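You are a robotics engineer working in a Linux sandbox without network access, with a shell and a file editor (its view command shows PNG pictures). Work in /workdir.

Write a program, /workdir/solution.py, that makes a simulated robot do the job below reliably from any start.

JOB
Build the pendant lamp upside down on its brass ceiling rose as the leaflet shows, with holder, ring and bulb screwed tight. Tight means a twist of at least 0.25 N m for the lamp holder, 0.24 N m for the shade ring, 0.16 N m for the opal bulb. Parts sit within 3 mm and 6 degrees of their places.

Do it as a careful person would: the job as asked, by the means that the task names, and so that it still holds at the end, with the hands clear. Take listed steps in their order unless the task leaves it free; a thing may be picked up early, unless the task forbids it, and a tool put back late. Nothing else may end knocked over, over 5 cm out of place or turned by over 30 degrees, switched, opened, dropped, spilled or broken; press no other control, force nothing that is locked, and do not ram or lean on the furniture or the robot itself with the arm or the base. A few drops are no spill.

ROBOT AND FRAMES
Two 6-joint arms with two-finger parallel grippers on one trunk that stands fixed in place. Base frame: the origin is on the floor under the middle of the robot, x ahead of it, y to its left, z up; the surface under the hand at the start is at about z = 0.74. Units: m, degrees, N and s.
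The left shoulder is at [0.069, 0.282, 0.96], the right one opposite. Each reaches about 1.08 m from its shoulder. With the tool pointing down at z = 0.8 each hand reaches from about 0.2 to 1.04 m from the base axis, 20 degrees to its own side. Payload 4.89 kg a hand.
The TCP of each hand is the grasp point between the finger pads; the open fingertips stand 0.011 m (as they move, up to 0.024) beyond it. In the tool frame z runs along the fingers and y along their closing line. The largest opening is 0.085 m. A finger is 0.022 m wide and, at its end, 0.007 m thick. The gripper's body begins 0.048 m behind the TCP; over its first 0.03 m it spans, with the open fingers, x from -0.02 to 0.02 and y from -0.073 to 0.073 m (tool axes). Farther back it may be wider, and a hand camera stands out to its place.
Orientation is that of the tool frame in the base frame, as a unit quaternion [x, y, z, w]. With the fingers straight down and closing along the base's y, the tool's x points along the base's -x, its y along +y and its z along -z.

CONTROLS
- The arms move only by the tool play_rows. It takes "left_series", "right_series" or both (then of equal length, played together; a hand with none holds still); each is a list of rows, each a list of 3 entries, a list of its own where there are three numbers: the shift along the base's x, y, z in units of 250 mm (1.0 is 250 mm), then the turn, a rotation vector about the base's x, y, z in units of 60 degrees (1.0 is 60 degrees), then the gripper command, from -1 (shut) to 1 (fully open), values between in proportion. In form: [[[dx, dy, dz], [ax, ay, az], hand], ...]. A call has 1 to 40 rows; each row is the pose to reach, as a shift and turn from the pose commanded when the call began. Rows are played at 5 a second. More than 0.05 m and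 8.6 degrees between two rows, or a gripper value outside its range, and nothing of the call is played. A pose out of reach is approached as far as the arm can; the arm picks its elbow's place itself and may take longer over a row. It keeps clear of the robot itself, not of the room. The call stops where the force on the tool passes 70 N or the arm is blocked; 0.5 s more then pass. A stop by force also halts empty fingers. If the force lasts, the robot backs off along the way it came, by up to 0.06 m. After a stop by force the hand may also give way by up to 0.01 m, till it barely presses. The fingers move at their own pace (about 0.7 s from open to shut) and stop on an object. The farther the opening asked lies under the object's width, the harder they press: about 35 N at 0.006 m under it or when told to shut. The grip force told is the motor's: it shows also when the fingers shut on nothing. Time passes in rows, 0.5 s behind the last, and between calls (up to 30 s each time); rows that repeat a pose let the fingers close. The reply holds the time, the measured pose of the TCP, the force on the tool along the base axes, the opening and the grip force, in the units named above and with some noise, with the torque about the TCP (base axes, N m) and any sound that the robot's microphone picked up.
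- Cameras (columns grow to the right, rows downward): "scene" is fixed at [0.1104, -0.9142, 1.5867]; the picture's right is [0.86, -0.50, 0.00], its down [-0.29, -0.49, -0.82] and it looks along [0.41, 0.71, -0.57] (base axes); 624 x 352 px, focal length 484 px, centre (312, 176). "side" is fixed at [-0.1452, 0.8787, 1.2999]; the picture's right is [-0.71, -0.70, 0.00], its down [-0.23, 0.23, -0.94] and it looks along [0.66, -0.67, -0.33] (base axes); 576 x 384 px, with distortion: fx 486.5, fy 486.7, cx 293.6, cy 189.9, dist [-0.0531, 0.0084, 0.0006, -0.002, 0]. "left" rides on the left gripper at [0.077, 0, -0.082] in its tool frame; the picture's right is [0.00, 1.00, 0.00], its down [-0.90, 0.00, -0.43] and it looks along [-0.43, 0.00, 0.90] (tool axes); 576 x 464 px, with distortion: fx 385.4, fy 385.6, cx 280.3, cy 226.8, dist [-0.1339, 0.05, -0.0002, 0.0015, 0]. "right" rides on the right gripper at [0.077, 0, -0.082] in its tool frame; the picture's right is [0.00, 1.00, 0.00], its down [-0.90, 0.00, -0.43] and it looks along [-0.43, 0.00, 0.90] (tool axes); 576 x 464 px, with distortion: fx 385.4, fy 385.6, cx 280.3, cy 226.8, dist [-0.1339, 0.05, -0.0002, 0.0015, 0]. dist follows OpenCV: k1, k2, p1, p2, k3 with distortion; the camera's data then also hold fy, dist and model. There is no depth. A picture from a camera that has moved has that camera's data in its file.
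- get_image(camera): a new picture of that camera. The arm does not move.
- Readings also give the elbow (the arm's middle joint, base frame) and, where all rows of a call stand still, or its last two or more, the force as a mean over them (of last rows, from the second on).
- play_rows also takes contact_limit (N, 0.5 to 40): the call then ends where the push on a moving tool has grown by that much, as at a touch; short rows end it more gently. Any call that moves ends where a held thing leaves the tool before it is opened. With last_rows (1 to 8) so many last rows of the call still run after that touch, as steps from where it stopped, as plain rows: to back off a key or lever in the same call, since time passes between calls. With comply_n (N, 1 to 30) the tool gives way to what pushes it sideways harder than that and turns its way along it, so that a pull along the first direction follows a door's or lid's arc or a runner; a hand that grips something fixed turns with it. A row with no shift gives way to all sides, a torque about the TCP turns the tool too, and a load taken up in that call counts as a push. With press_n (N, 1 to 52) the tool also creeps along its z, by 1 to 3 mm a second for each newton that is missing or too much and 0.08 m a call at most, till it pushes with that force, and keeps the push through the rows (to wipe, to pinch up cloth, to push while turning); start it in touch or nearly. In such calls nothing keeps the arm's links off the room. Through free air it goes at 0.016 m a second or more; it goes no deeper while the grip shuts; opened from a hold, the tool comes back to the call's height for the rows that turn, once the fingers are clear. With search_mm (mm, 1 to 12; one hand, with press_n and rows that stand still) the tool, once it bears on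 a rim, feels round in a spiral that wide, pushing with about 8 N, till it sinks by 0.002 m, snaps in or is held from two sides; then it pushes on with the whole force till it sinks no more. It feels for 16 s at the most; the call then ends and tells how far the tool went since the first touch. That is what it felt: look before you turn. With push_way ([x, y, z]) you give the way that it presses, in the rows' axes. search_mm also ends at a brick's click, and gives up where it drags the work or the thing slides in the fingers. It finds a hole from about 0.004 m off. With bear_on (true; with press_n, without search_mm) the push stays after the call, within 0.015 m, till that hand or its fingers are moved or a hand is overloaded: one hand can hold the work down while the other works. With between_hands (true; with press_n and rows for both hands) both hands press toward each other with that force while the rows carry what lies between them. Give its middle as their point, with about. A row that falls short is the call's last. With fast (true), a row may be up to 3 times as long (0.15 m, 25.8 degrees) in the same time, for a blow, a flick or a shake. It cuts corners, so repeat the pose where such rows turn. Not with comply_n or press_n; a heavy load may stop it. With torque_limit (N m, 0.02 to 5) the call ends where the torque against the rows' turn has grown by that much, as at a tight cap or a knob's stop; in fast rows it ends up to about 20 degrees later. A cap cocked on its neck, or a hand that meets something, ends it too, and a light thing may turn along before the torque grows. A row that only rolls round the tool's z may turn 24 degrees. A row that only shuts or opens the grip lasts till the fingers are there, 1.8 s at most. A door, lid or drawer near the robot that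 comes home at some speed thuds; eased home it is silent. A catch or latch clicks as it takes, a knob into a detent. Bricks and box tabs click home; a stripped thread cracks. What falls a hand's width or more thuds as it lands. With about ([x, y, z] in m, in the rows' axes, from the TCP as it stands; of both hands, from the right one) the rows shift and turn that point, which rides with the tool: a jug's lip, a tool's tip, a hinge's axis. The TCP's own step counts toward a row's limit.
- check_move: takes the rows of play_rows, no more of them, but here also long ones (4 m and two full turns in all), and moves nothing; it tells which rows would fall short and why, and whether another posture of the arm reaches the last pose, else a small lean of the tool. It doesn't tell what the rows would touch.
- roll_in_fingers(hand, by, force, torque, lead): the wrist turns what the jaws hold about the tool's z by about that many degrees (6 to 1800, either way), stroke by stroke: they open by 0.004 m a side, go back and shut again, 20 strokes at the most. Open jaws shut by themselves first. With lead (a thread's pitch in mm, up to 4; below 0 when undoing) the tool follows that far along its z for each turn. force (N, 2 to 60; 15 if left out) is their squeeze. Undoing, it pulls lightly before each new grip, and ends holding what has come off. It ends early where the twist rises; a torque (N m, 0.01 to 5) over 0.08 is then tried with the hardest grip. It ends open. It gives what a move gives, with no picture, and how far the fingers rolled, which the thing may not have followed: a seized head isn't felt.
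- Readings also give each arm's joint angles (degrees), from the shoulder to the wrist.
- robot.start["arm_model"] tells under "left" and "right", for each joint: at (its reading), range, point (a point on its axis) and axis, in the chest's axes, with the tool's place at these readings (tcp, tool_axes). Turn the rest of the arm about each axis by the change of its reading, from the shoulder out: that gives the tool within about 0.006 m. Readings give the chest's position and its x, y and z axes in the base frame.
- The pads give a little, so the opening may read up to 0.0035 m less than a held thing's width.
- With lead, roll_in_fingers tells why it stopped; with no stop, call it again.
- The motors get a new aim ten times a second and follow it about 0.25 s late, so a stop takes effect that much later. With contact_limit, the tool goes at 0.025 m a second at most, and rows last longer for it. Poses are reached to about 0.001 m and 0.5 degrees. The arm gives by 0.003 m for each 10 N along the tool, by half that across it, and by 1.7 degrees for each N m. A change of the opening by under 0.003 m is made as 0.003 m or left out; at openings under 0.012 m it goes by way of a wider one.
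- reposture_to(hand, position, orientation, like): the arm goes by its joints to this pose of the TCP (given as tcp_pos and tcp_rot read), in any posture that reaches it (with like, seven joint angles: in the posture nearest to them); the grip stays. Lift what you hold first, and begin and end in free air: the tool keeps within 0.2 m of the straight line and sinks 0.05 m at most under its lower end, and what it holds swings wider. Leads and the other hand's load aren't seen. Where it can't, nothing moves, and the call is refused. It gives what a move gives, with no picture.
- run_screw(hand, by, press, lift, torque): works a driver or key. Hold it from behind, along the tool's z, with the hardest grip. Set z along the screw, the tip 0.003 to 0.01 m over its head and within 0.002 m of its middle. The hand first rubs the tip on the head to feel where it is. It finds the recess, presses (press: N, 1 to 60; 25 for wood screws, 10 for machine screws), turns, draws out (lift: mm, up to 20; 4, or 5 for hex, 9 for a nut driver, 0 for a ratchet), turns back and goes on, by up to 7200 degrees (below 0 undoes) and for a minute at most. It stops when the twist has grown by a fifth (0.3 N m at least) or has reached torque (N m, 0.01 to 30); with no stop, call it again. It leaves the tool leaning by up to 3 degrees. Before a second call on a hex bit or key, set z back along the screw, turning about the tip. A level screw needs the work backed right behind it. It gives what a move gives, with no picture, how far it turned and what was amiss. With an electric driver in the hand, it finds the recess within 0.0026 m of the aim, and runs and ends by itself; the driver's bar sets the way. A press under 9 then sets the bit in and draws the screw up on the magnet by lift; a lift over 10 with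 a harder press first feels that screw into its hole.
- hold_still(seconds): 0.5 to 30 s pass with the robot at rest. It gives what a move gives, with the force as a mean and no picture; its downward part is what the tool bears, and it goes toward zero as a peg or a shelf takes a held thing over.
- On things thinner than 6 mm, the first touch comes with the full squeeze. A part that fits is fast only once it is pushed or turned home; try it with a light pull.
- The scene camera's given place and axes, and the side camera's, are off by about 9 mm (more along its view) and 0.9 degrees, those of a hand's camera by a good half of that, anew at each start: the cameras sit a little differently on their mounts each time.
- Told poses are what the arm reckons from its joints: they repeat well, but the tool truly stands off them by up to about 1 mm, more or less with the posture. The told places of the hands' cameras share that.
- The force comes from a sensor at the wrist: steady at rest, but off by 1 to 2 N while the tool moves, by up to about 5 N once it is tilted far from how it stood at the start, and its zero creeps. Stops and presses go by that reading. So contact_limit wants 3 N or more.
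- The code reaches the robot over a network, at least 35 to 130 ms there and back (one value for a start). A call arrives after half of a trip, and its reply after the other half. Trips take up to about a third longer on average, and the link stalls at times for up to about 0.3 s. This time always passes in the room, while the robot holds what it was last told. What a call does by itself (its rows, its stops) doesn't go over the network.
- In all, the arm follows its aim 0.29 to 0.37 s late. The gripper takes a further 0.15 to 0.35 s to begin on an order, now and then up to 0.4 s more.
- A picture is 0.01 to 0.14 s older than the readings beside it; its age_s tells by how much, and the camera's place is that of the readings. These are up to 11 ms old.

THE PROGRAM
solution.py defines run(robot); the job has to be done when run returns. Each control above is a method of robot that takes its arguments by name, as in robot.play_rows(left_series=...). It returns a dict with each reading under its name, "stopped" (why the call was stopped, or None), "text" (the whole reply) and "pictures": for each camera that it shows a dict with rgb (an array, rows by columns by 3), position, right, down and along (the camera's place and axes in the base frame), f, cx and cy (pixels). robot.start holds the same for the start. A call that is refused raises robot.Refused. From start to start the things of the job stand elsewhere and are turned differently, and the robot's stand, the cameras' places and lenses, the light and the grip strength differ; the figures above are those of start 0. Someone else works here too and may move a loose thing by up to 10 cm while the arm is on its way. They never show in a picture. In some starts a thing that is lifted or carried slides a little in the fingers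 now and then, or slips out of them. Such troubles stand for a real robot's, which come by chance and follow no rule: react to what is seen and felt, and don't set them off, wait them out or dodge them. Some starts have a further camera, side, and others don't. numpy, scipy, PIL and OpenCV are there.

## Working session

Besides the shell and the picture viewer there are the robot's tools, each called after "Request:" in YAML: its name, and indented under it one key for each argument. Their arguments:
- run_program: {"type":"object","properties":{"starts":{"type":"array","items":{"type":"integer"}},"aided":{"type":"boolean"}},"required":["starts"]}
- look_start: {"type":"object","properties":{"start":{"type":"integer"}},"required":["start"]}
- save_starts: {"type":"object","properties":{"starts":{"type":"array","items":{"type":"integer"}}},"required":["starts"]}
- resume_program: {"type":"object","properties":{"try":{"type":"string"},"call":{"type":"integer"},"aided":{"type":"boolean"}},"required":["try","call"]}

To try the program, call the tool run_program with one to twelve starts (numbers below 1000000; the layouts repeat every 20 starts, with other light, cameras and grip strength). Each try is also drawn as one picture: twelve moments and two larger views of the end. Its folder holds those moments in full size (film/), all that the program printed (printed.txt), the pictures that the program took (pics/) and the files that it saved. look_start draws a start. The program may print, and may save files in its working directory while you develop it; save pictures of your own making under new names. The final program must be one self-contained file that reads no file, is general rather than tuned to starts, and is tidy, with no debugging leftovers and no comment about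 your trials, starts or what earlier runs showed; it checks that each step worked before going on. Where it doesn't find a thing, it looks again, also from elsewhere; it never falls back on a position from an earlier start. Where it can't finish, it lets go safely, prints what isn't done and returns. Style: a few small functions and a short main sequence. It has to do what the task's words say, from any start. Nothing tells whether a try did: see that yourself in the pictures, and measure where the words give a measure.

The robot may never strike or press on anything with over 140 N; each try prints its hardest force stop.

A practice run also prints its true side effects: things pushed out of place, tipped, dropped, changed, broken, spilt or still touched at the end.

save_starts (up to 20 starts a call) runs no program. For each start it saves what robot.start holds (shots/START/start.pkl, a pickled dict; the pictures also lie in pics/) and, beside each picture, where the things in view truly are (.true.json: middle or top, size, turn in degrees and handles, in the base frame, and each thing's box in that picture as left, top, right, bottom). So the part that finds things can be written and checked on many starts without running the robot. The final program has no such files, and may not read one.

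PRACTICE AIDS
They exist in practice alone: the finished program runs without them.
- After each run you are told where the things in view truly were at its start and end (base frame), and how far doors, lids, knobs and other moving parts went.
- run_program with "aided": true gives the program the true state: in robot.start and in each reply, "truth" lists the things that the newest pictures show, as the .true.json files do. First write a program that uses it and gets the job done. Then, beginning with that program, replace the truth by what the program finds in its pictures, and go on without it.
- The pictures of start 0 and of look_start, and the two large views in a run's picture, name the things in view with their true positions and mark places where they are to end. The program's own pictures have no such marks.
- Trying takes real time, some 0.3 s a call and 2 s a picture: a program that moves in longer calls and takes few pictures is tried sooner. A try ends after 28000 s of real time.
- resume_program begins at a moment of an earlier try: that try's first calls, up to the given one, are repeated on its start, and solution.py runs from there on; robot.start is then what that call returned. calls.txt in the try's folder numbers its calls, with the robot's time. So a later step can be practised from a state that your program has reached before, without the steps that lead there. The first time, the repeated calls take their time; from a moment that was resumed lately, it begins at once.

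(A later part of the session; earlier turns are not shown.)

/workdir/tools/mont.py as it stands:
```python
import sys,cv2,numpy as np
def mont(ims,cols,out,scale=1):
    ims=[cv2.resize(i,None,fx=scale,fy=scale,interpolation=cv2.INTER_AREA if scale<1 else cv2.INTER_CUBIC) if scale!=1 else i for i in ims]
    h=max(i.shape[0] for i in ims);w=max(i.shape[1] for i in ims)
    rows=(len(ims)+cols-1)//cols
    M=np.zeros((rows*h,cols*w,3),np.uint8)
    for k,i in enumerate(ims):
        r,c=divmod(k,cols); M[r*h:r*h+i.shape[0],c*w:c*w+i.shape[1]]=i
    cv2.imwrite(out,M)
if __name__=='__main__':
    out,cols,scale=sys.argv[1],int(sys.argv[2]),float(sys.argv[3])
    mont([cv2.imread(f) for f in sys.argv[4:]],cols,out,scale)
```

View /workdir/tmp/m.png

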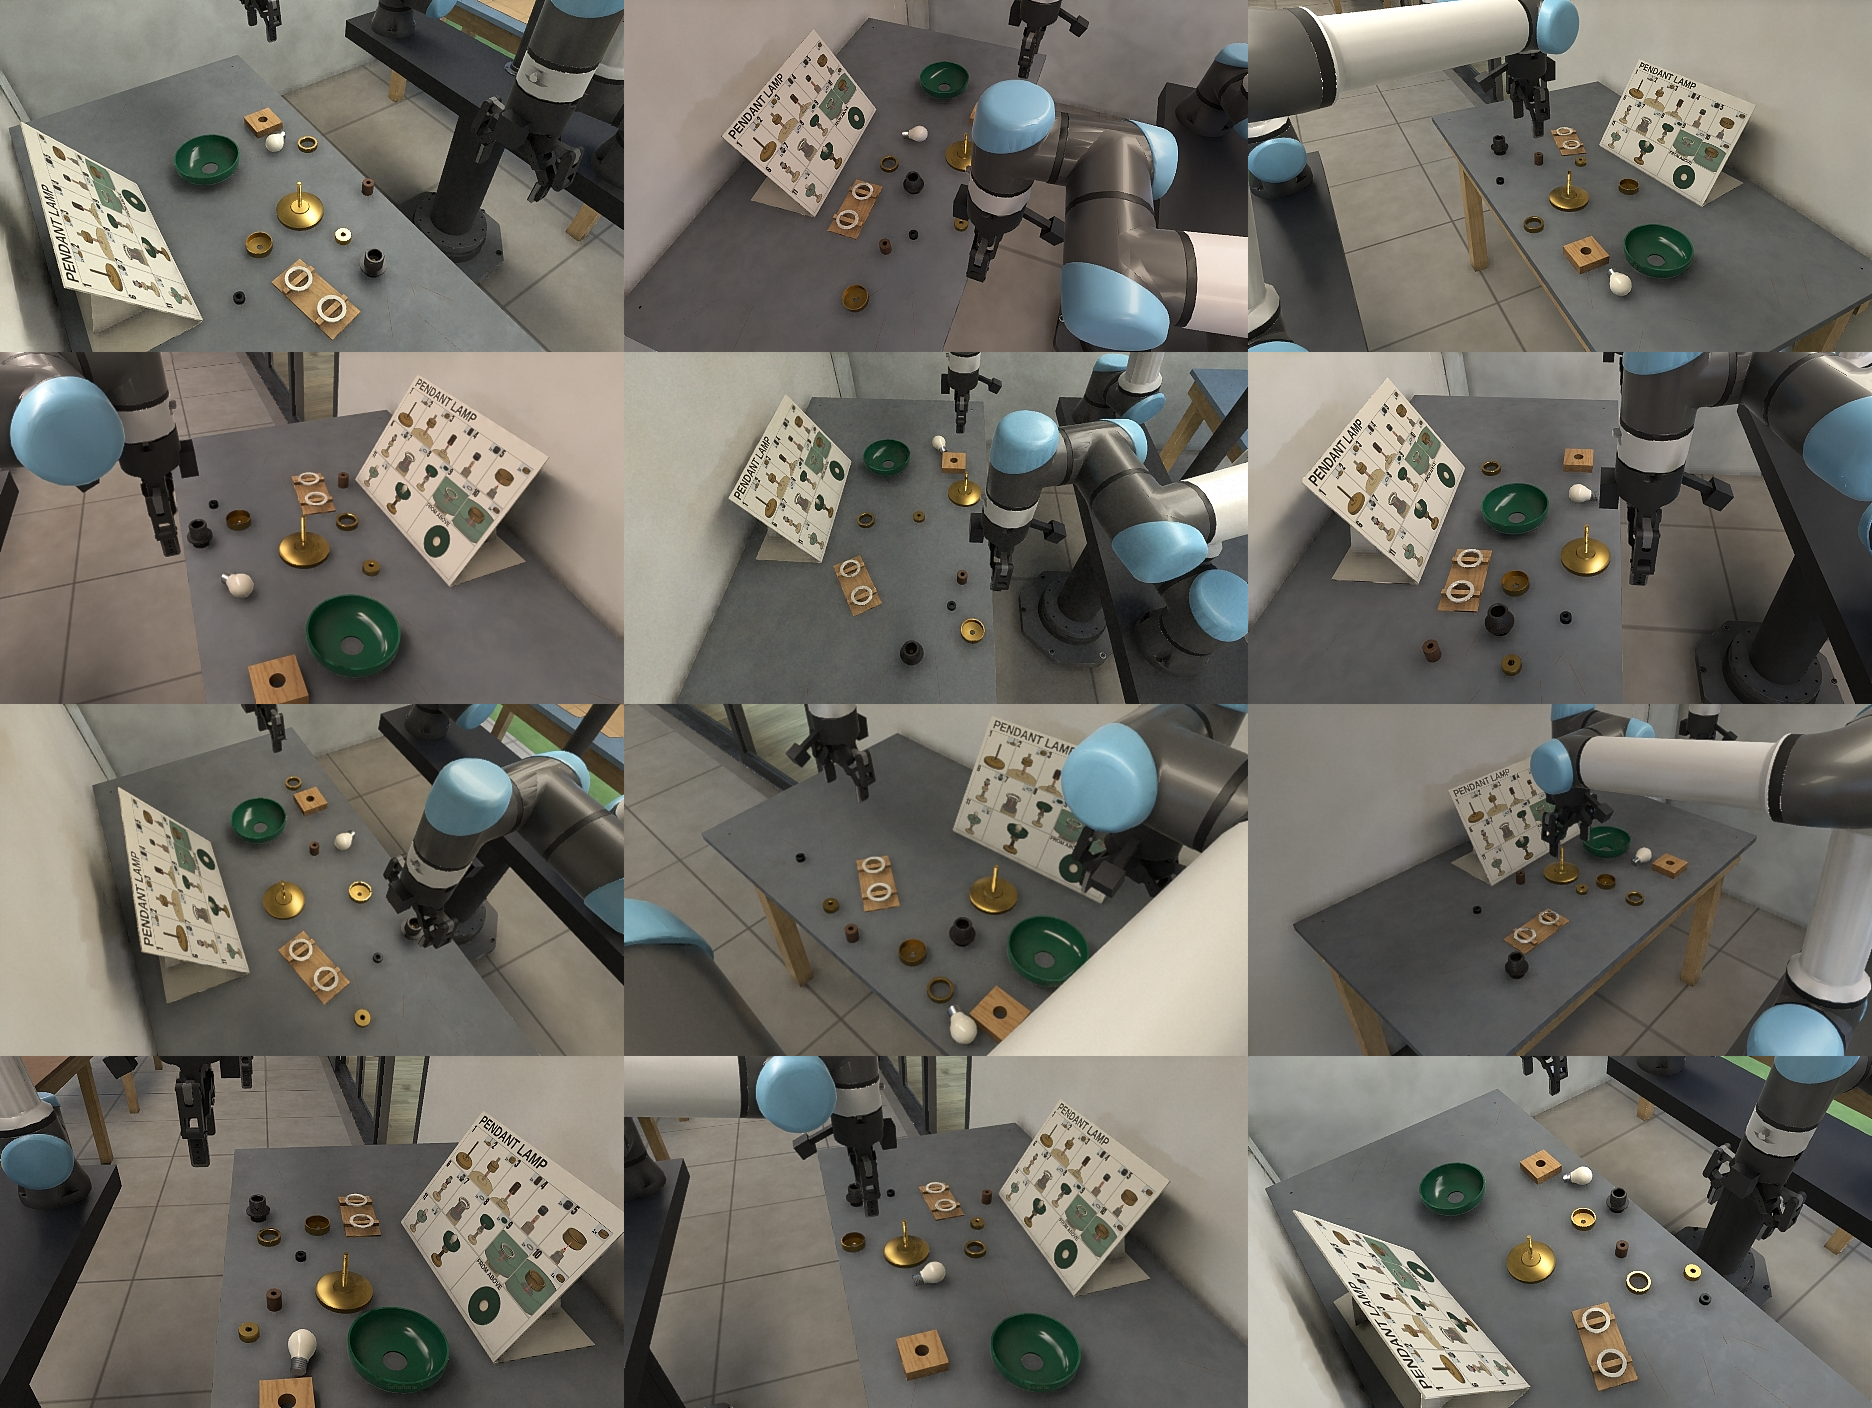

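```bash
cd /workdir; sed -i '1a np.set_printoptions(suppress=True,linewidth=200)' tools/summ2.py; python3 tools/summ2.py
```

```text
brass ceiling rose   20 [ 0.526 -0.111  0.789  0.11   0.11   0.099  0.   ] [0.844 0.155 0.789 0.11  0.11  0.099 0.   ]
brass collar         20 [ 0.506 -0.174  0.748  0.036  0.036  0.016  0.   ] [0.916 0.434 0.748 0.036 0.036 0.016 0.   ]
walnut sleeve        20 [ 0.501 -0.174  0.757  0.028  0.028  0.034  0.   ] [0.974 0.422 0.757 0.028 0.028 0.034 0.   ]
knurled spacer       20 [ 0.549 -0.015  0.747  0.023  0.023  0.014  0.   ] [0.967 0.419 0.747 0.023 0.023 0.014 0.   ]
brass gallery        20 [ 0.505 -0.1    0.75   0.058  0.058  0.02   0.   ] [0.919 0.402 0.75  0.058 0.058 0.02  0.   ]
shade gasket         40 [0.62  0.048 0.757 0.056 0.053 0.004 0.   ] [0.934 0.401 0.757 0.056 0.053 0.004 0.   ]
green glass shade    20 [ 0.732 -0.417  0.764  0.16   0.16   0.048  0.   ] [0.875 0.033 0.764 0.16  0.16  0.048 0.   ]
lamp holder          20 [ 0.521 -0.084  0.768  0.056  0.056  0.056  0.   ] [0.793 0.46  0.768 0.056 0.056 0.056 0.   ]
shade ring           20 [ 0.532 -0.411  0.747  0.052  0.052  0.015  0.   ] [0.923 0.275 0.747 0.052 0.052 0.015 0.   ]
opal bulb            20 [ 0.499 -0.518  0.76   0.047  0.047  0.074 77.   ] [ 0.835  0.026  0.761  0.047  0.047  0.074 78.   ]
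bulb holder          20 [ 0.565 -0.36   0.752  0.08   0.08   0.024  0.   ] [ 0.665 -0.16   0.752  0.08   0.08   0.024  0.   ]
gasket holder        11 [0.646 0.094 0.747 0.17  0.08  0.015 0.   ] [0.931 0.355 0.747 0.17  0.08  0.015 0.   ]
pendant leaflet      1 [ 1.011 -0.096  0.873  0.42   0.193  0.265  0.   ] [ 1.011 -0.096  0.873  0.42   0.193  0.265  0.   ]
```

View /workdir/tmp/m.png

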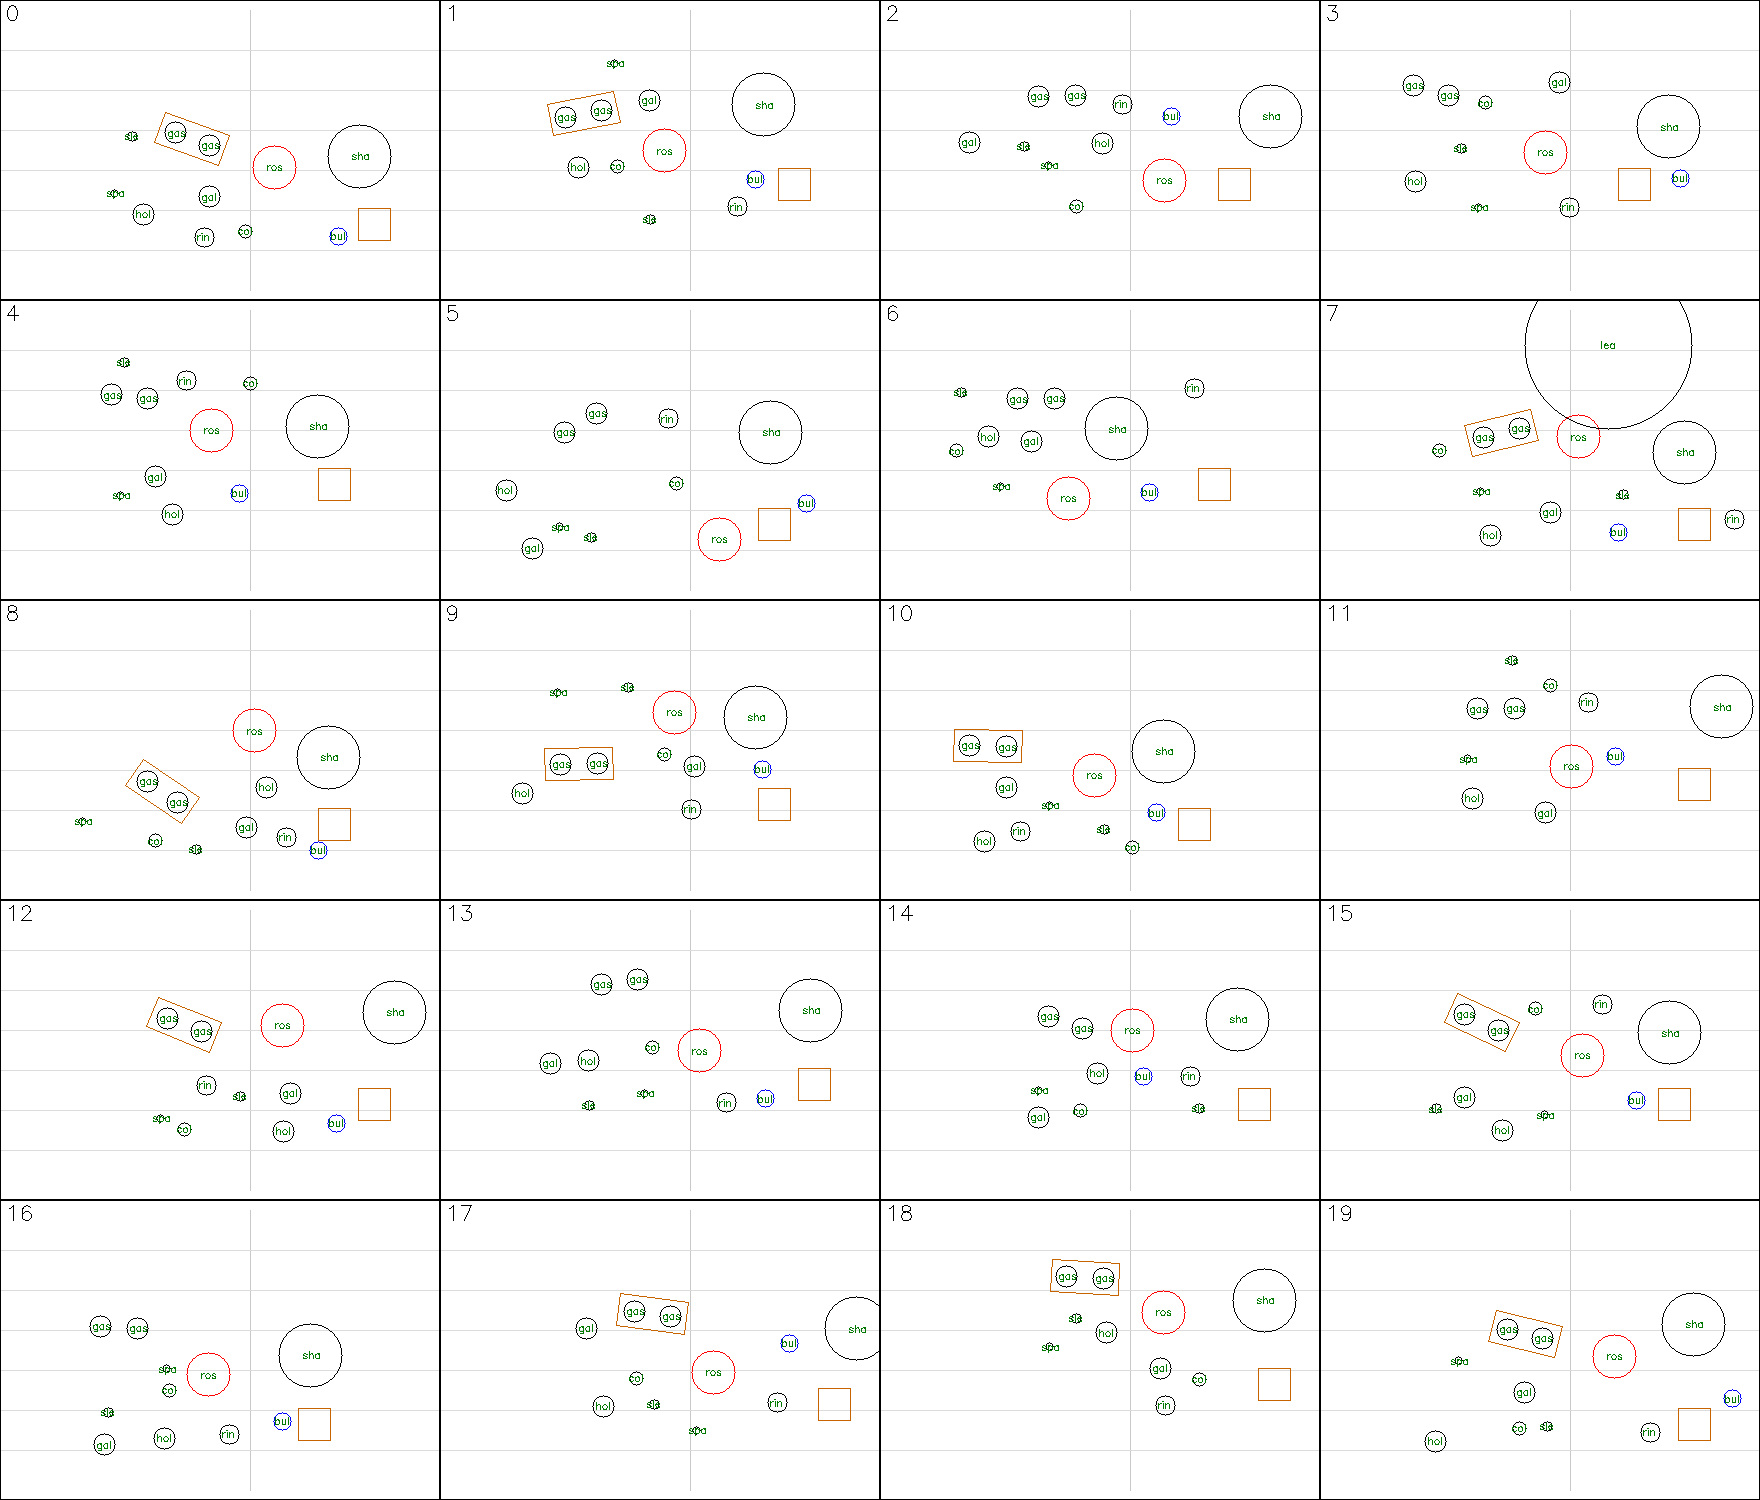

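```bash
cd /workdir; cat > tools/lib0.py <<'E'
import numpy as np, cv2, pickle
from scipy.spatial.transform import Rotation as Rot
np.set_printoptions(suppress=True,precision=4,linewidth=200)
DOWN=Rot.from_quat([0,1,0,0])
def rz(a): return Rot.from_euler('z',a,degrees=True)
def ry(a): return Rot.from_euler('y',a,degrees=True)
def rx(a): return Rot.from_euler('x',a,degrees=True)
class Bot:
    def __init__(s,robot):
        s.r=robot; s.last=robot.start; s.grip={h:(1.0 if s.last[h+'_grip_force']<5 and s.last[h+'_finger_gap']>0.08 else (-1.0 if s.last[h+'_grip_force']>=5 else s.last[h+'_finger_gap']/0.0425-1)) for h in('left','right')}
    def pos(s,h): return np.array(s.last[h+'_tcp_pos'])
    def rot(s,h): return Rot.from_quat(s.last[h+'_tcp_rot'])
    def show(s,h,tag=''):
        l=s.last; print(tag,'t',l['t'],s.pos(h),(s.rot(h)*DOWN.inv()).as_rotvec(degrees=True).round(1),'F',l[h+'_wrist_force'],'T',l[h+'_ft_torque'],'gap',l[h+'_finger_gap'],l[h+'_grip_force'],'j7',l[h+'_joint angles'][-1],l['stopped'])
    def play(s,h,rows,**k):
        s.last=s.r.play_rows(**{h+'_series':rows},**k); return s.last
    def move(s,h,p=None,R=None,step=0.045,astep=8,**k):
        p=s.pos(h) if p is None else np.array(p,float); R=s.rot(h) if R is None else R
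        while True:
            d=p-s.pos(h); w=(R*s.rot(h).inv()).as_rotvec(degrees=True)
            n=int(max(np.ceil(np.linalg.norm(d)/step),np.ceil(np.linalg.norm(w)/astep),1))
            rows=[[list(d*(i+1)/n/.25),list(w*(i+1)/n/60),s.grip[h]] for i in range(min(n,40))]
            s.play(h,rows,**k)
            if n<=40 or s.last['stopped']: return s.last
    def jaw(s,h,gap,n=1):
        s.grip[h]=float(np.clip(gap/0.0425-1,-1,1)); return s.play(h,[[[0,0,0],[0,0,0],s.grip[h]]]*n)
    def cam_at(s,h,target,R,dist):
        along=R.apply([-0.4306,0,0.9026]); c=np.array(target)-along*dist
        return s.move(h,c-R.apply([0.077,0,-0.082]),R)
    def pic(s,c):
        r=s.r.get_image(camera=c); return r
    def true(s,name,r=None):
        return [t for t in (r or s.r.start)['truth'] if t['name']==name]
E
cat tools/lib0.py - > solution.py <<'E'
def run(robot):
    b=Bot(robot); h='right'
    print(robot.start['truth'])
    R=ry(-28)*DOWN
    r=b.cam_at(h,[1.0,-0.14,0.92],R,0.42); print(r['text'], list(r), r.get('pictures',{}).keys())
    r=b.pic(h); print(r['text'],list(r), r['truth'])
    for y in (-0.02,-0.14,-0.26):
        for x,z in ((1.04,0.97),(0.98,0.88)):
            b.cam_at(h,[x,y,z],R,0.24); b.show(h); b.pic(h)
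E
```

```text
(no output)
```

Request:
run_program:
  starts: [0]
  aided: true

```text
start 0: the program ran to its end; ended at 12 s after 14 calls; force stops 0; side effects: none; picture: runs/002_start0/film.png
truly, at the start (base frame, m): brass ceiling rose middle [0.707, -0.062, 0.789], turned -17.0 degrees; brass collar middle [0.547, 0.011, 0.748], turned 63.0 degrees; walnut sleeve middle [0.785, 0.295, 0.757], turned -116.0 degrees; knurled spacer middle [0.641, 0.339, 0.747], turned -71.0 degrees; brass gallery middle [0.633, 0.101, 0.75], turned -91.0 degrees; shade gasket middle [0.793, 0.187, 0.757], turned -110.0 degrees; shade gasket middle [0.761, 0.101, 0.757], turned -110.0 degrees; green glass shade middle [0.734, -0.273, 0.764], turned -11.0 degrees; lamp holder middle [0.59, 0.266, 0.768], turned 88.0 degrees; shade ring middle [0.532, 0.115, 0.747], turned -116.0 degrees; opal bulb middle [0.535, -0.22, 0.761], turned -105.0 degrees; bulb holder middle [0.565, -0.31, 0.752], turned -90.0 degrees; gasket holder middle [0.777, 0.144, 0.747], turned -110.0 degrees
truly, at the end (base frame, m): brass ceiling rose middle [0.707, -0.062, 0.789], turned -17.0 degrees; brass collar middle [0.547, 0.011, 0.748], turned 63.0 degrees; walnut sleeve middle [0.785, 0.295, 0.757], turned -116.0 degrees; knurled spacer middle [0.641, 0.339, 0.747], turned -71.0 degrees; brass gallery middle [0.633, 0.101, 0.75], turned -91.0 degrees; shade gasket middle [0.793, 0.187, 0.757], turned -110.0 degrees; shade gasket middle [0.761, 0.101, 0.757], turned -110.0 degrees; green glass shade middle [0.734, -0.273, 0.764], turned -11.0 degrees; lamp holder middle [0.59, 0.266, 0.768], turned 88.0 degrees; shade ring middle [0.532, 0.115, 0.747], turned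 -116.0 degrees; opal bulb middle [0.535, -0.22, 0.761], turned -105.0 degrees; pendant leaflet middle [1.002, -0.141, 0.873], turned -94.0 degrees; bulb holder middle [0.565, -0.31, 0.752], turned -90.0 degrees; gasket holder middle [0.777, 0.144, 0.747], turned -110.0 degrees
, 'foot_top_z': [0.74, 0.839]}, {'name': 'brass collar', 'centre': [0.547, 0.011, 0.748], 'size': [0.036, 0.036, 0.016], 'yaw': 63.0, 'tilt': 0, 'foot_top_z': [0.74, 0.756]}, {'name': 'walnut sleeve', 'centre': [0.785, 0.295, 0.757], 'size': [0.028, 0.028, 0.034], 'yaw': -116.0, 'tilt': 0, 'foot_top_z': [0.74, 0.774]}, {'name': 'knurled spacer', 'centre': [0.641, 0.339, 0.747], 'size': [0.023, 0.023, 0.014], 'yaw': -71.0, 'tilt': 0, 'foot_top_z': [0.74, 0.754]}, {'name': 'brass gallery', 'centre': [0.633, 0.101, 0.75], 'size': [0.058, 0.058, 0.02], 'yaw': -91.0, 'tilt': 0, 'foot_top_z': [0.74, 0.76]}, {'name': 'shade gasket', 'centre': [0.793, 0.187, 0.757], 'size': [0.056, 0.053, 0.004], 'yaw': -110.0, 'tilt': 0, 'foot_top_z': [0.755, 0.759]}, {'name': 'shade gasket', 'centre': [0.761, 0.101, 0.757], 'size': [0.056, 0.053, 0.004], 'yaw': -110.0, 'tilt': 0, 'foot_top_z': [0.755, 0.759]}, {'name': 'green glass shade', 'centre': [0.734, -0.273, 0.764], 'size': [0.16, 0.16, 0.048], 'yaw': -11.0, 'tilt': 0, 'foot_top_z': [0.74, 0.788]}, {'name': 'lamp holder', 'centre': [0.59, 0.266, 0.768], 'size': [0.056, 0.056, 0.056], 'yaw': 88.0, 'tilt': 0, 'foot_top_z': [0.74, 0.796]}, {'name': 'shade ring', 'centre': [0.532, 0.115, 0.747], 'size': [0.052, 0.052, 0.015], 'yaw': -116.0, 'tilt': 0, 'foot_top_z': [0.74, 0.755]}, {'name': 'opal bulb', 'centre': [0.535, -0.22, 0.761], 'size': [0.047, 0.047, 0.074], 'yaw': -105.0, 'tilt': 77, 'foot_top_z': [0.728, 0.793]}, {'name': 'pendant leaflet', 'centre': [1.002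, -0.141, 0.873], 'size': [0.42, 0.193, 0.265], 'yaw': -94.0, 'tilt': 0, 'foot_top_z': [0.74, 1.005]}, {'name': 'gasket holder', 'centre': [0.777, 0.144, 0.747], 'size': [0.17, 0.08, 0.015], 'yaw': -110.0, 'tilt': 0, 'foot_top_z': [0.74, 0.755]}]
 t 4.2 [ 0.9439 -0.0264  1.0778] [  0.1 -28.2   0.5] F [0.2, 0.7, 0.7] T [-0.09, -0.01, -0.06] gap 0.0853 0.1 j7 15.7 None
 t 5.8 [ 0.8932 -0.02    0.987 ] [  0.  -28.2  -0.2] F [0.8, 1.0, 1.4] T [-0.12, 0.14, -0.05] gap 0.0853 0.2 j7 17.7 None
 t 7.4 [ 0.9543 -0.1399  1.0761] [ -0.1 -27.4   0. ] F [0.9, 0.6, 0.9] T [-0.07, 0.1, -0.04] gap 0.0853 0.2 j7 9.3 None
 t 8.9 [ 0.8932 -0.1402  0.9869] [  0.  -28.4  -0.1] F [0.3, 0.9, 1.2] T [-0.09, 0.06, -0.05] gap 0.0853 0.1 j7 10.1 None
 t 10.6 [ 0.9536 -0.2596  1.0763] [  0.1 -27.9   0.3] F [0.4, 1.4, 0.1] T [-0.17, -0.01, -0.08] gap 0.0853 0.0 j7 1.3 None
 t 12.0 [ 0.8934 -0.2598  0.9868] [  0.  -28.2  -0.2] F [0.8, 0.9, 1.4] T [-0.09, 0.14, -0.06] gap 0.0853 0.0 j7 2.0 None
```

```bash
cd /workdir; ls runs/002_start0 runs/002_start0/*/; cat runs/002_start0/calls.txt; sed -n 2,22p runs/002_start0/printed.txt | cut -c1-400; python3 -c "
import cv2,glob,sys
sys.path.append('tools');from mont import mont
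f=sorted(glob.glob('runs/002_start0/pics/*right.png'));print(f)
ims=[cv2.imread(x)[::-1,::-1] for x in f][-7:]
cv2.imwrite('tmp/a.png',cv2.resize(ims[0],None,fx=2,fy=2,interpolation=cv2.INTER_CUBIC))
mont([ims[i] for i in (1,3,5,2,4,6)],3,'tmp/m.png')
"
```

```text
runs/002_start0:
calls.txt
film
film.png
pics
printed.txt
solution.py

runs/002_start0/film/:
00_0s.png
01_0s.png
02_6s.png
03_6s.png
04_6s.png
05_6s.png
06_12s.png
07_12s.png
08_12s.png
09_12s.png
10_12s.png
11_12s.png

runs/002_start0/pics/:
000_left.json
000_left.png
000_right.json
000_right.png
000_scene.json
000_scene.png
000_side.json
000_side.png
002_right.json
002_right.png
004_right.json
004_right.png
007_right.json
007_right.png
009_right.json
009_right.png
011_right.json
011_right.png
013_right.json
013_right.png
016_right.json
016_right.png
1 1.9 s play_rows
2 2.0 s get_image
3 4.2 s play_rows
4 4.3 s get_image
5 5.8 s play_rows
6 5.9 s get_image
7 7.4 s play_rows
8 7.6 s get_image
9 8.9 s play_rows
10 9.0 s get_image
11 10.6 s play_rows
12 10.7 s get_image
13 12.0 s play_rows
14 12.1 s get_image
t: 1.9
left_tcp_pos: [0.5759, 0.318, 1.0884]
left_tcp_rot: [0.0, 1.0, 0.0, 0.0]
left_wrist_force: [-0.2, -0.1, 0.3]
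left_ft_torque: [0.0, -0.01, 0.0]
left_finger_gap: 0.0853
left_grip_force: 0.1
left_joint angles: [-3.6, 2.7, 0.0, 95.2, 97.9, 90.0, -3.6]
left_elbow: [0.0809, 0.4139, 1.385]
right_tcp_pos: [0.7688, -0.1394, 1.1339]
right_tcp_rot: [0.002, 0.97, 0.0, 0.242]
right_wrist_force: [0.0, 0.7, 0.1]
right_ft_torque: [-0.07, -0.08, -0.04]
right_finger_gap: 0.0853
right_grip_force: 0.0
right_joint angles: [13.5, 23.1, 0.0, 74.1, 124.5, 96.4, 12.1]
right_elbow: [0.221, -0.3741, 1.351]
right joints allow a turn about the tool's z of: [160.0, -180.0]
chest position: [0.0, 0.0002, 0.96]
chest axes: [[1.0, 0.0, 0.0], [0.0, 1.0, -0.0001], [0.0, 0.0001, 1.0]] ['stopped', 'text', 't', 'left_tcp_pos', 'left_tcp_rot', 'left_wrist_force', 'left_ft_torque', 'left_finger_gap', 'left_grip_force', 'left_joint angles', 'left_elbow', 'right_tcp_pos', 'right_tcp_rot', 'right_wrist_force', 'right_ft_torque', 'right_finger_gap', 'right_grip_force', 'right_joint angles', 'right_elbow', "right joi
taken ['stopped', 'text', 'taken', 'truth', 'pictures'] [{'name': 'brass ceiling rose', 'centre': [0.707, -0.062, 0.789], 'size': [0.11, 0.11, 0.099], 'yaw': -17.0, 'tilt': 0, 'foot_top_z': [0.74, 0.839]}, {'name': 'brass collar', 'centre': [0.547, 0.011, 0.748], 'size': [0.036, 0.036, 0.016], 'yaw': 63.0, 'tilt': 0, 'foot_top_z': [0.74, 0.756]}, {'name': 'walnut sleeve', 'centre': [0.785, 0.295, 
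['runs/002_start0/pics/000_right.png', 'runs/002_start0/pics/002_right.png', 'runs/002_start0/pics/004_right.png', 'runs/002_start0/pics/007_right.png', 'runs/002_start0/pics/009_right.png', 'runs/002_start0/pics/011_right.png', 'runs/002_start0/pics/013_right.png', 'runs/002_start0/pics/016_right.png']
```

View /workdir/tmp/m.png

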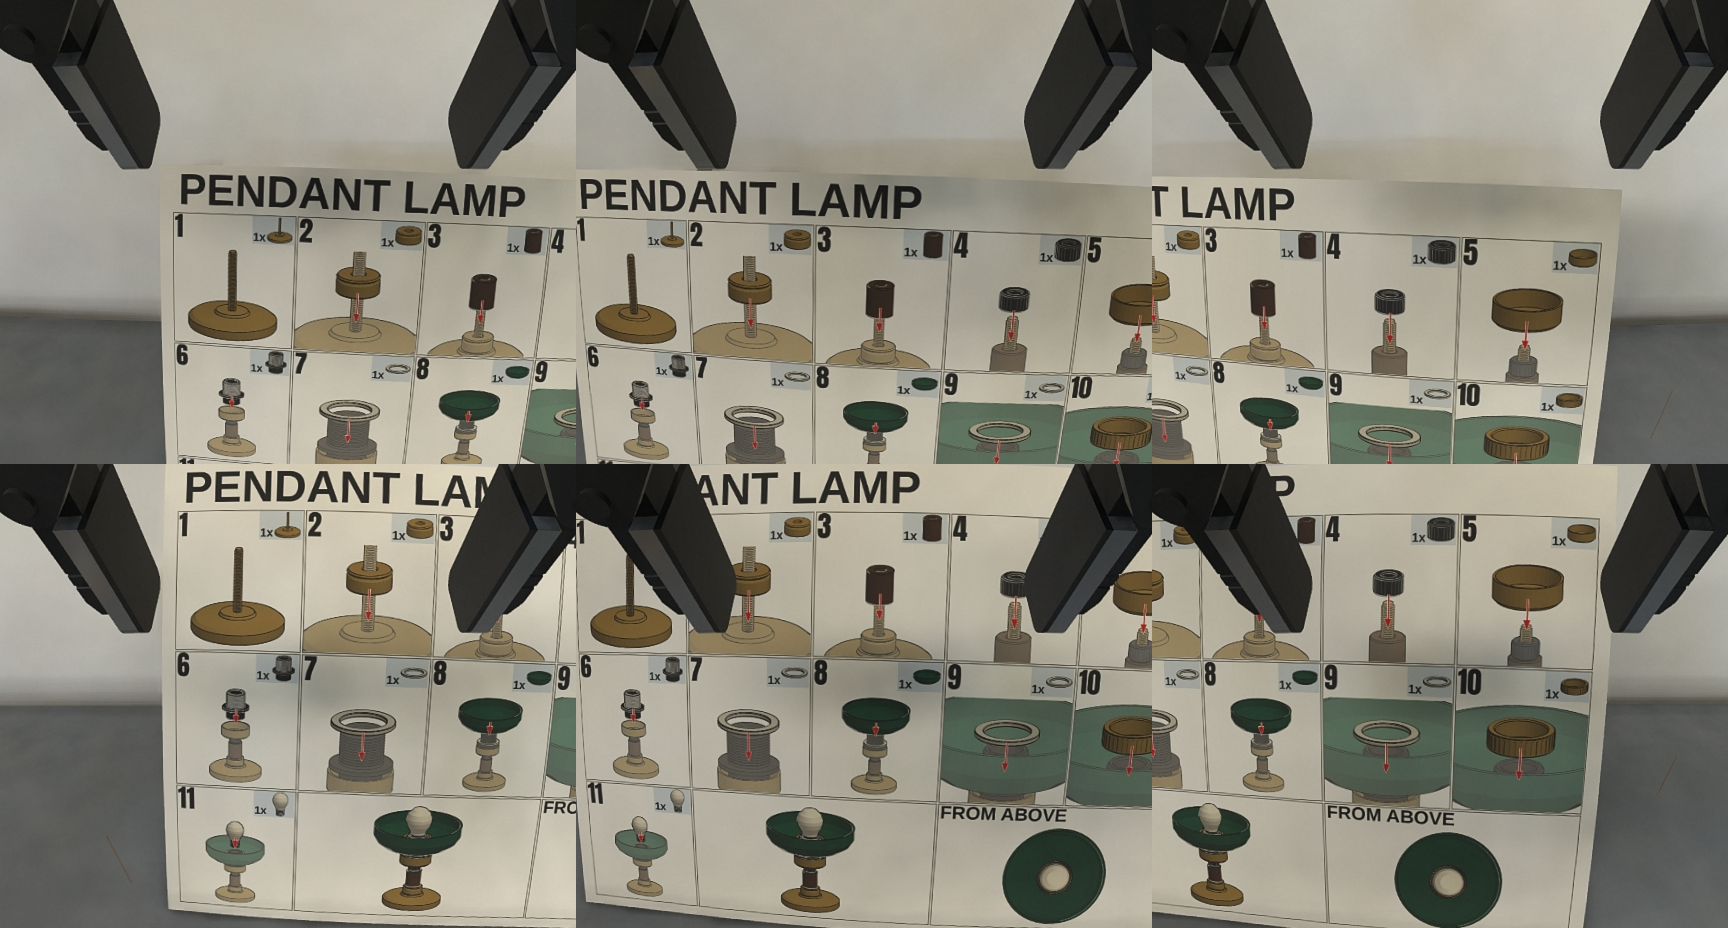

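```bash
cd /workdir; python3 - <<'E'
import pickle,numpy as np
from scipy.spatial.transform import Rotation as Rot
np.set_printoptions(suppress=True,precision=4,linewidth=200)
for s in range(8):
    d=pickle.load(open(f'shots/{s}/start.pkl','rb'))
    for h in('left','right'):
        R=Rot.from_quat(d[h+'_tcp_rot']);p=d['pictures'][h]
        print(s,h[0],R.inv().apply(p['position']-d[h+'_tcp_pos']),R.inv().apply(p['along']),R.inv().apply(p['right']),p['f'],p['fy'],p['cx'],p['cy'],p['dist'])
E
cat tools/lib0.py - > solution.py <<'E'
def run(robot):
    b=Bot(robot); log=[]
    T={}
    for t in robot.start['truth']: T[t['name']]=t
    def shot(h,tag):
        b.last=robot.hold_still(seconds=0.5)
        r=b.pic(h); p=r['pictures'][h]; p.update(hand=h,tag=tag,tcp=b.pos(h),rot=b.rot(h).as_quat(),gap=b.last[h+'_finger_gap']); log.append(p)
        print(tag,h,b.rot(h).inv().apply(p['position']-b.pos(h)),b.rot(h).inv().apply(p['along']),b.last['stopped'])
    b.move('left',[0.45,0.55,1.1])
    for h,names in (('right',['brass ceiling rose','green glass shade','opal bulb','bulb holder','brass collar']),('left',['lamp holder','brass gallery','shade ring','shade gasket','walnut sleeve','knurled spacer','brass ceiling rose'])):
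        for n in names:
            c=np.array(T[n]['centre']); big=n in('brass ceiling rose','green glass shade')
            for yaw,tilt,dist in ((0,25,0.2),(90 if h=='right' else -90,0,0.2),(0,-38,0.24)):
                R=rz(yaw)*ry(tilt)*DOWN
                b.move(h,np.r_[b.pos(h)[:2],0.95]);b.move(h,np.r_[c[:2]-[0.05,0],0.95],R)
                b.cam_at(h,c,R,dist+0.04*big); shot(h,n)
        b.move(h,np.r_[b.pos(h)[:2],1.0]); b.move(h,[0.5,-0.55 if h=='right' else 0.4,1.1],DOWN)
    pickle.dump(log,open('log.pkl','wb'))
E
```

```text
0 l [ 0.0766 -0.0017 -0.0812] [-0.4306 -0.0011  0.9026] [-0.002   1.      0.0002] 385.4 385.6 280.3 226.8 [-0.1339  0.05   -0.0002  0.0015  0.    ]
0 r [ 0.0773  0.0011 -0.0804] [-0.4312 -0.0012  0.9022] [-0.0005  1.      0.0011] 385.4 385.6 280.3 226.8 [-0.1339  0.05   -0.0002  0.0015  0.    ]
1 l [ 0.0769  0.0008 -0.0809] [-0.4303  0.0019  0.9027] [-0.0001  1.     -0.0022] 385.4 385.6 280.3 226.8 [-0.1339  0.05   -0.0002  0.0015  0.    ]
1 r [ 0.0768 -0.0006 -0.0809] [-0.43    0.0015  0.9029] [-0.0002  1.     -0.0017] 385.4 385.6 280.3 226.8 [-0.1339  0.05   -0.0002  0.0015  0.    ]
2 l [ 0.0757  0.0005 -0.0814] [-0.4307 -0.0012  0.9026] [-0.0024  1.      0.0001] 385.4 385.6 280.3 226.8 [-0.1339  0.05   -0.0002  0.0015  0.    ]
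2 r [ 0.0774 -0.0001 -0.0808] [-0.4299 -0.002   0.9029] [-0.003   1.      0.0008] 385.4 385.6 280.3 226.8 [-0.1339  0.05   -0.0002  0.0015  0.    ]
3 l [ 0.0759 -0.0008 -0.0812] [-0.429  -0.0019  0.9033] [-0.0012  1.      0.0015] 385.4 385.6 280.3 226.8 [-0.1339  0.05   -0.0002  0.0015  0.    ]
3 r [ 0.0777  0.001  -0.0806] [-0.4299 -0.0021  0.9029] [-0.0019  1.      0.0014] 385.4 385.6 280.3 226.8 [-0.1339  0.05   -0.0002  0.0015  0.    ]
4 l [ 0.0758 -0.0005 -0.0811] [-0.4303  0.0002  0.9027] [-0.0004  1.     -0.0004] 385.4 385.6 280.3 226.8 [-0.1339  0.05   -0.0002  0.0015  0.    ]
4 r [ 0.0777  0.0003 -0.0806] [-0.4305  0.0006  0.9027] [-0.0003  1.     -0.0008] 385.4 385.6 280.3 226.8 [-0.1339  0.05   -0.0002  0.0015  0.    ]
5 l [ 0.0766  0.0016 -0.0812] [-0.43    0.0012  0.9029] [ 0.0012  1.     -0.0008] 385.4 385.6 280.3 226.8 [-0.1339  0.05   -0.0002  0.0015  0.    ]
5 r [ 0.0773 -0.0011 -0.0805] [-0.4304  0.0016  0.9026] [ 0.0035  1.     -0.0001] 385.4 385.6 280.3 226.8 [-0.1339  0.05   -0.0002  0.0015  0.    ]
6 l [ 0.0778 -0.0009 -0.0814] [-0.4302 -0.0015  0.9027] [-0.0012  1.      0.0011] 385.4 385.6 280.3 226.8 [-0.1339  0.05   -0.0002  0.0015  0.    ]
6 r [ 0.0776  0.0003 -0.0803] [-0.4302 -0.0009  0.9027] [-0.0022  1.     -0.0001] 385.4 385.6 280.3 226.8 [-0.1339  0.05   -0.0002  0.0015  0.    ]
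7 l [ 0.0781 -0.0011 -0.0815] [-0.43   -0.0002  0.9029] [0.0013 1.     0.0009] 385.4 385.6 280.3 226.8 [-0.1339  0.05   -0.0002  0.0015  0.    ]
7 r [ 0.0763  0.0007 -0.0804] [-0.4309  0.      0.9024] [0.0007 1.     0.0003] 385.4 385.6 280.3 226.8 [-0.1339  0.05   -0.0002  0.0015  0.    ]
```

Request:
run_program:
  starts: [0]
  aided: true

```text
start 0: the program ran to its end; ended at 270 s after 185 calls; force stops 0; side effects: none; picture: runs/003_start0/film.png
truly, at the start (base frame, m): brass ceiling rose middle [0.707, -0.062, 0.789], turned -17.0 degrees; brass collar middle [0.547, 0.011, 0.748], turned 63.0 degrees; walnut sleeve middle [0.785, 0.295, 0.757], turned -116.0 degrees; knurled spacer middle [0.641, 0.339, 0.747], turned -71.0 degrees; brass gallery middle [0.633, 0.101, 0.75], turned -91.0 degrees; shade gasket middle [0.793, 0.187, 0.757], turned -110.0 degrees; shade gasket middle [0.761, 0.101, 0.757], turned -110.0 degrees; green glass shade middle [0.734, -0.273, 0.764], turned -11.0 degrees; lamp holder middle [0.59, 0.266, 0.768], turned 88.0 degrees; shade ring middle [0.532, 0.115, 0.747], turned -116.0 degrees; opal bulb middle [0.535, -0.22, 0.761], turned -105.0 degrees; bulb holder middle [0.565, -0.31, 0.752], turned -90.0 degrees; gasket holder middle [0.777, 0.144, 0.747], turned -110.0 degrees
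truly, at the end (base frame, m): brass ceiling rose middle [0.707, -0.062, 0.789], turned -17.0 degrees; brass collar middle [0.547, 0.011, 0.748], turned 63.0 degrees; walnut sleeve middle [0.785, 0.295, 0.757], turned -116.0 degrees; knurled spacer middle [0.641, 0.339, 0.747], turned -71.0 degrees; brass gallery middle [0.633, 0.101, 0.75], turned -91.0 degrees; shade gasket middle [0.793, 0.187, 0.757], turned -110.0 degrees; shade gasket middle [0.761, 0.101, 0.757], turned -110.0 degrees; green glass shade middle [0.734, -0.273, 0.764], turned -11.0 degrees; lamp holder middle [0.59, 0.266, 0.768], turned 88.0 degrees; shade ring middle [0.532, 0.115, 0.747], turned -116.0 degrees; opal bulb middle [0.535, -0.22, 0.761], turned -105.0 degrees; bulb holder middle [0.565, -0.31, 0.752], turned -90.0 degrees
 shade right [ 0.0768  0.0012 -0.0803] [-0.4328 -0.0002  0.9015] None
green glass shade right [ 0.0756  0.0004 -0.0803] [-0.4298 -0.0022  0.9029] None
green glass shade right [ 0.0777  0.0014 -0.0808] [-0.4301 -0.0031  0.9029] None
opal bulb right [ 0.0765  0.0011 -0.0801] [-0.4296 -0.001   0.903 ] None
opal bulb right [ 0.0758 -0.0001 -0.0802] [-0.4315 -0.0003  0.9021] None
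opal bulb right [ 0.0779  0.0012 -0.0807] [-0.4314 -0.0022  0.9021] None
bulb holder right [ 0.0769  0.0009 -0.0805] [-0.4311  0.0007  0.9024] None
bulb holder right [ 0.0757  0.0002 -0.0801] [-0.4305 -0.0001  0.9026] None
bulb holder right [ 0.0778  0.0011 -0.0808] [-0.4305 -0.0002  0.9025] None
brass collar right [ 0.0768  0.0009 -0.0805] [-0.4308 -0.0005  0.9025] None
brass collar right [ 0.0759  0.0005 -0.0805] [-0.4314 -0.0018  0.9021] None
brass collar right [ 0.0778  0.0009 -0.081 ] [-0.4308 -0.0005  0.9024] None
lamp holder left [ 0.0766 -0.0018 -0.0811] [-0.4313 -0.0008  0.9022] None
lamp holder left [ 0.0753  0.0007 -0.081 ] [-0.431  -0.0015  0.9023] None
lamp holder left [ 0.0766 -0.0016 -0.0809] [-0.4315 -0.0028  0.902 ] None
brass gallery left [ 0.076  -0.0015 -0.0815] [-0.4303 -0.0002  0.9027] None
brass gallery left [ 0.075   0.0002 -0.0813] [-0.4293  0.0009  0.9032] None
brass gallery left [ 0.0769 -0.0018 -0.0812] [-0.431  -0.0003  0.9023] None
shade ring left [ 0.0766 -0.0019 -0.0814] [-0.4305 -0.0002  0.9026] None
shade ring left [ 0.0751  0.0004 -0.0812] [-0.4299 -0.0006  0.9028] None
shade ring left [ 0.0771 -0.0016 -0.0808] [-0.4319 -0.0023  0.9019] None
shade gasket left [ 0.0763 -0.0018 -0.0814] [-0.4312 -0.0007  0.9023] None
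shade gasket left [ 0.075   0.0004 -0.0811] [-0.4307 -0.0008  0.9025] None
shade gasket left [ 0.0769 -0.0019 -0.0808] [-0.4307 -0.0001  0.9025] None
walnut sleeve left [ 0.0764 -0.0012 -0.0813] [-0.4315 -0.0013  0.9022] None
walnut sleeve left [ 0.0749  0.0002 -0.0812] [-0.4306  0.0002  0.9025] None
walnut sleeve left [ 0.077  -0.0014 -0.0808] [-0.4311 -0.0018  0.9023] None
knurled spacer left [ 0.0768 -0.0017 -0.0812] [-0.4323 -0.0003  0.9017] None
knurled spacer left [ 0.0751  0.0003 -0.081 ] [-0.4307  0.0002  0.9025] None
knurled spacer left [ 0.0767 -0.0019 -0.0809] [-0.4298 -0.0015  0.903 ] None
brass ceiling rose left [ 0.0764 -0.0016 -0.0813] [-0.4304 -0.0005  0.9027] None
brass ceiling rose left [ 0.0755  0.0006 -0.0811] [-0.4318  0.0001  0.9019] None
brass ceiling rose left [ 0.0769 -0.0019 -0.0807] [-0.4311 -0.0009  0.9023] None
```

```bash
cd /workdir; python3 -c "
import cv2,glob,sys,pickle
sys.path.append('tools');from mont import mont
L=pickle.load(open('runs/003_start0/log.pkl','rb'))
ims=[p['rgb'][::-1,::-1,::-1] for p in L]
mont([i[50:420,90:500] for i in ims[:12]],3,'tmp/a.png',1.25)
mont([i[155:315,215:375] for i in ims[12:33]],6,'tmp/b.png',2)
"
```

```text
(no output)
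```

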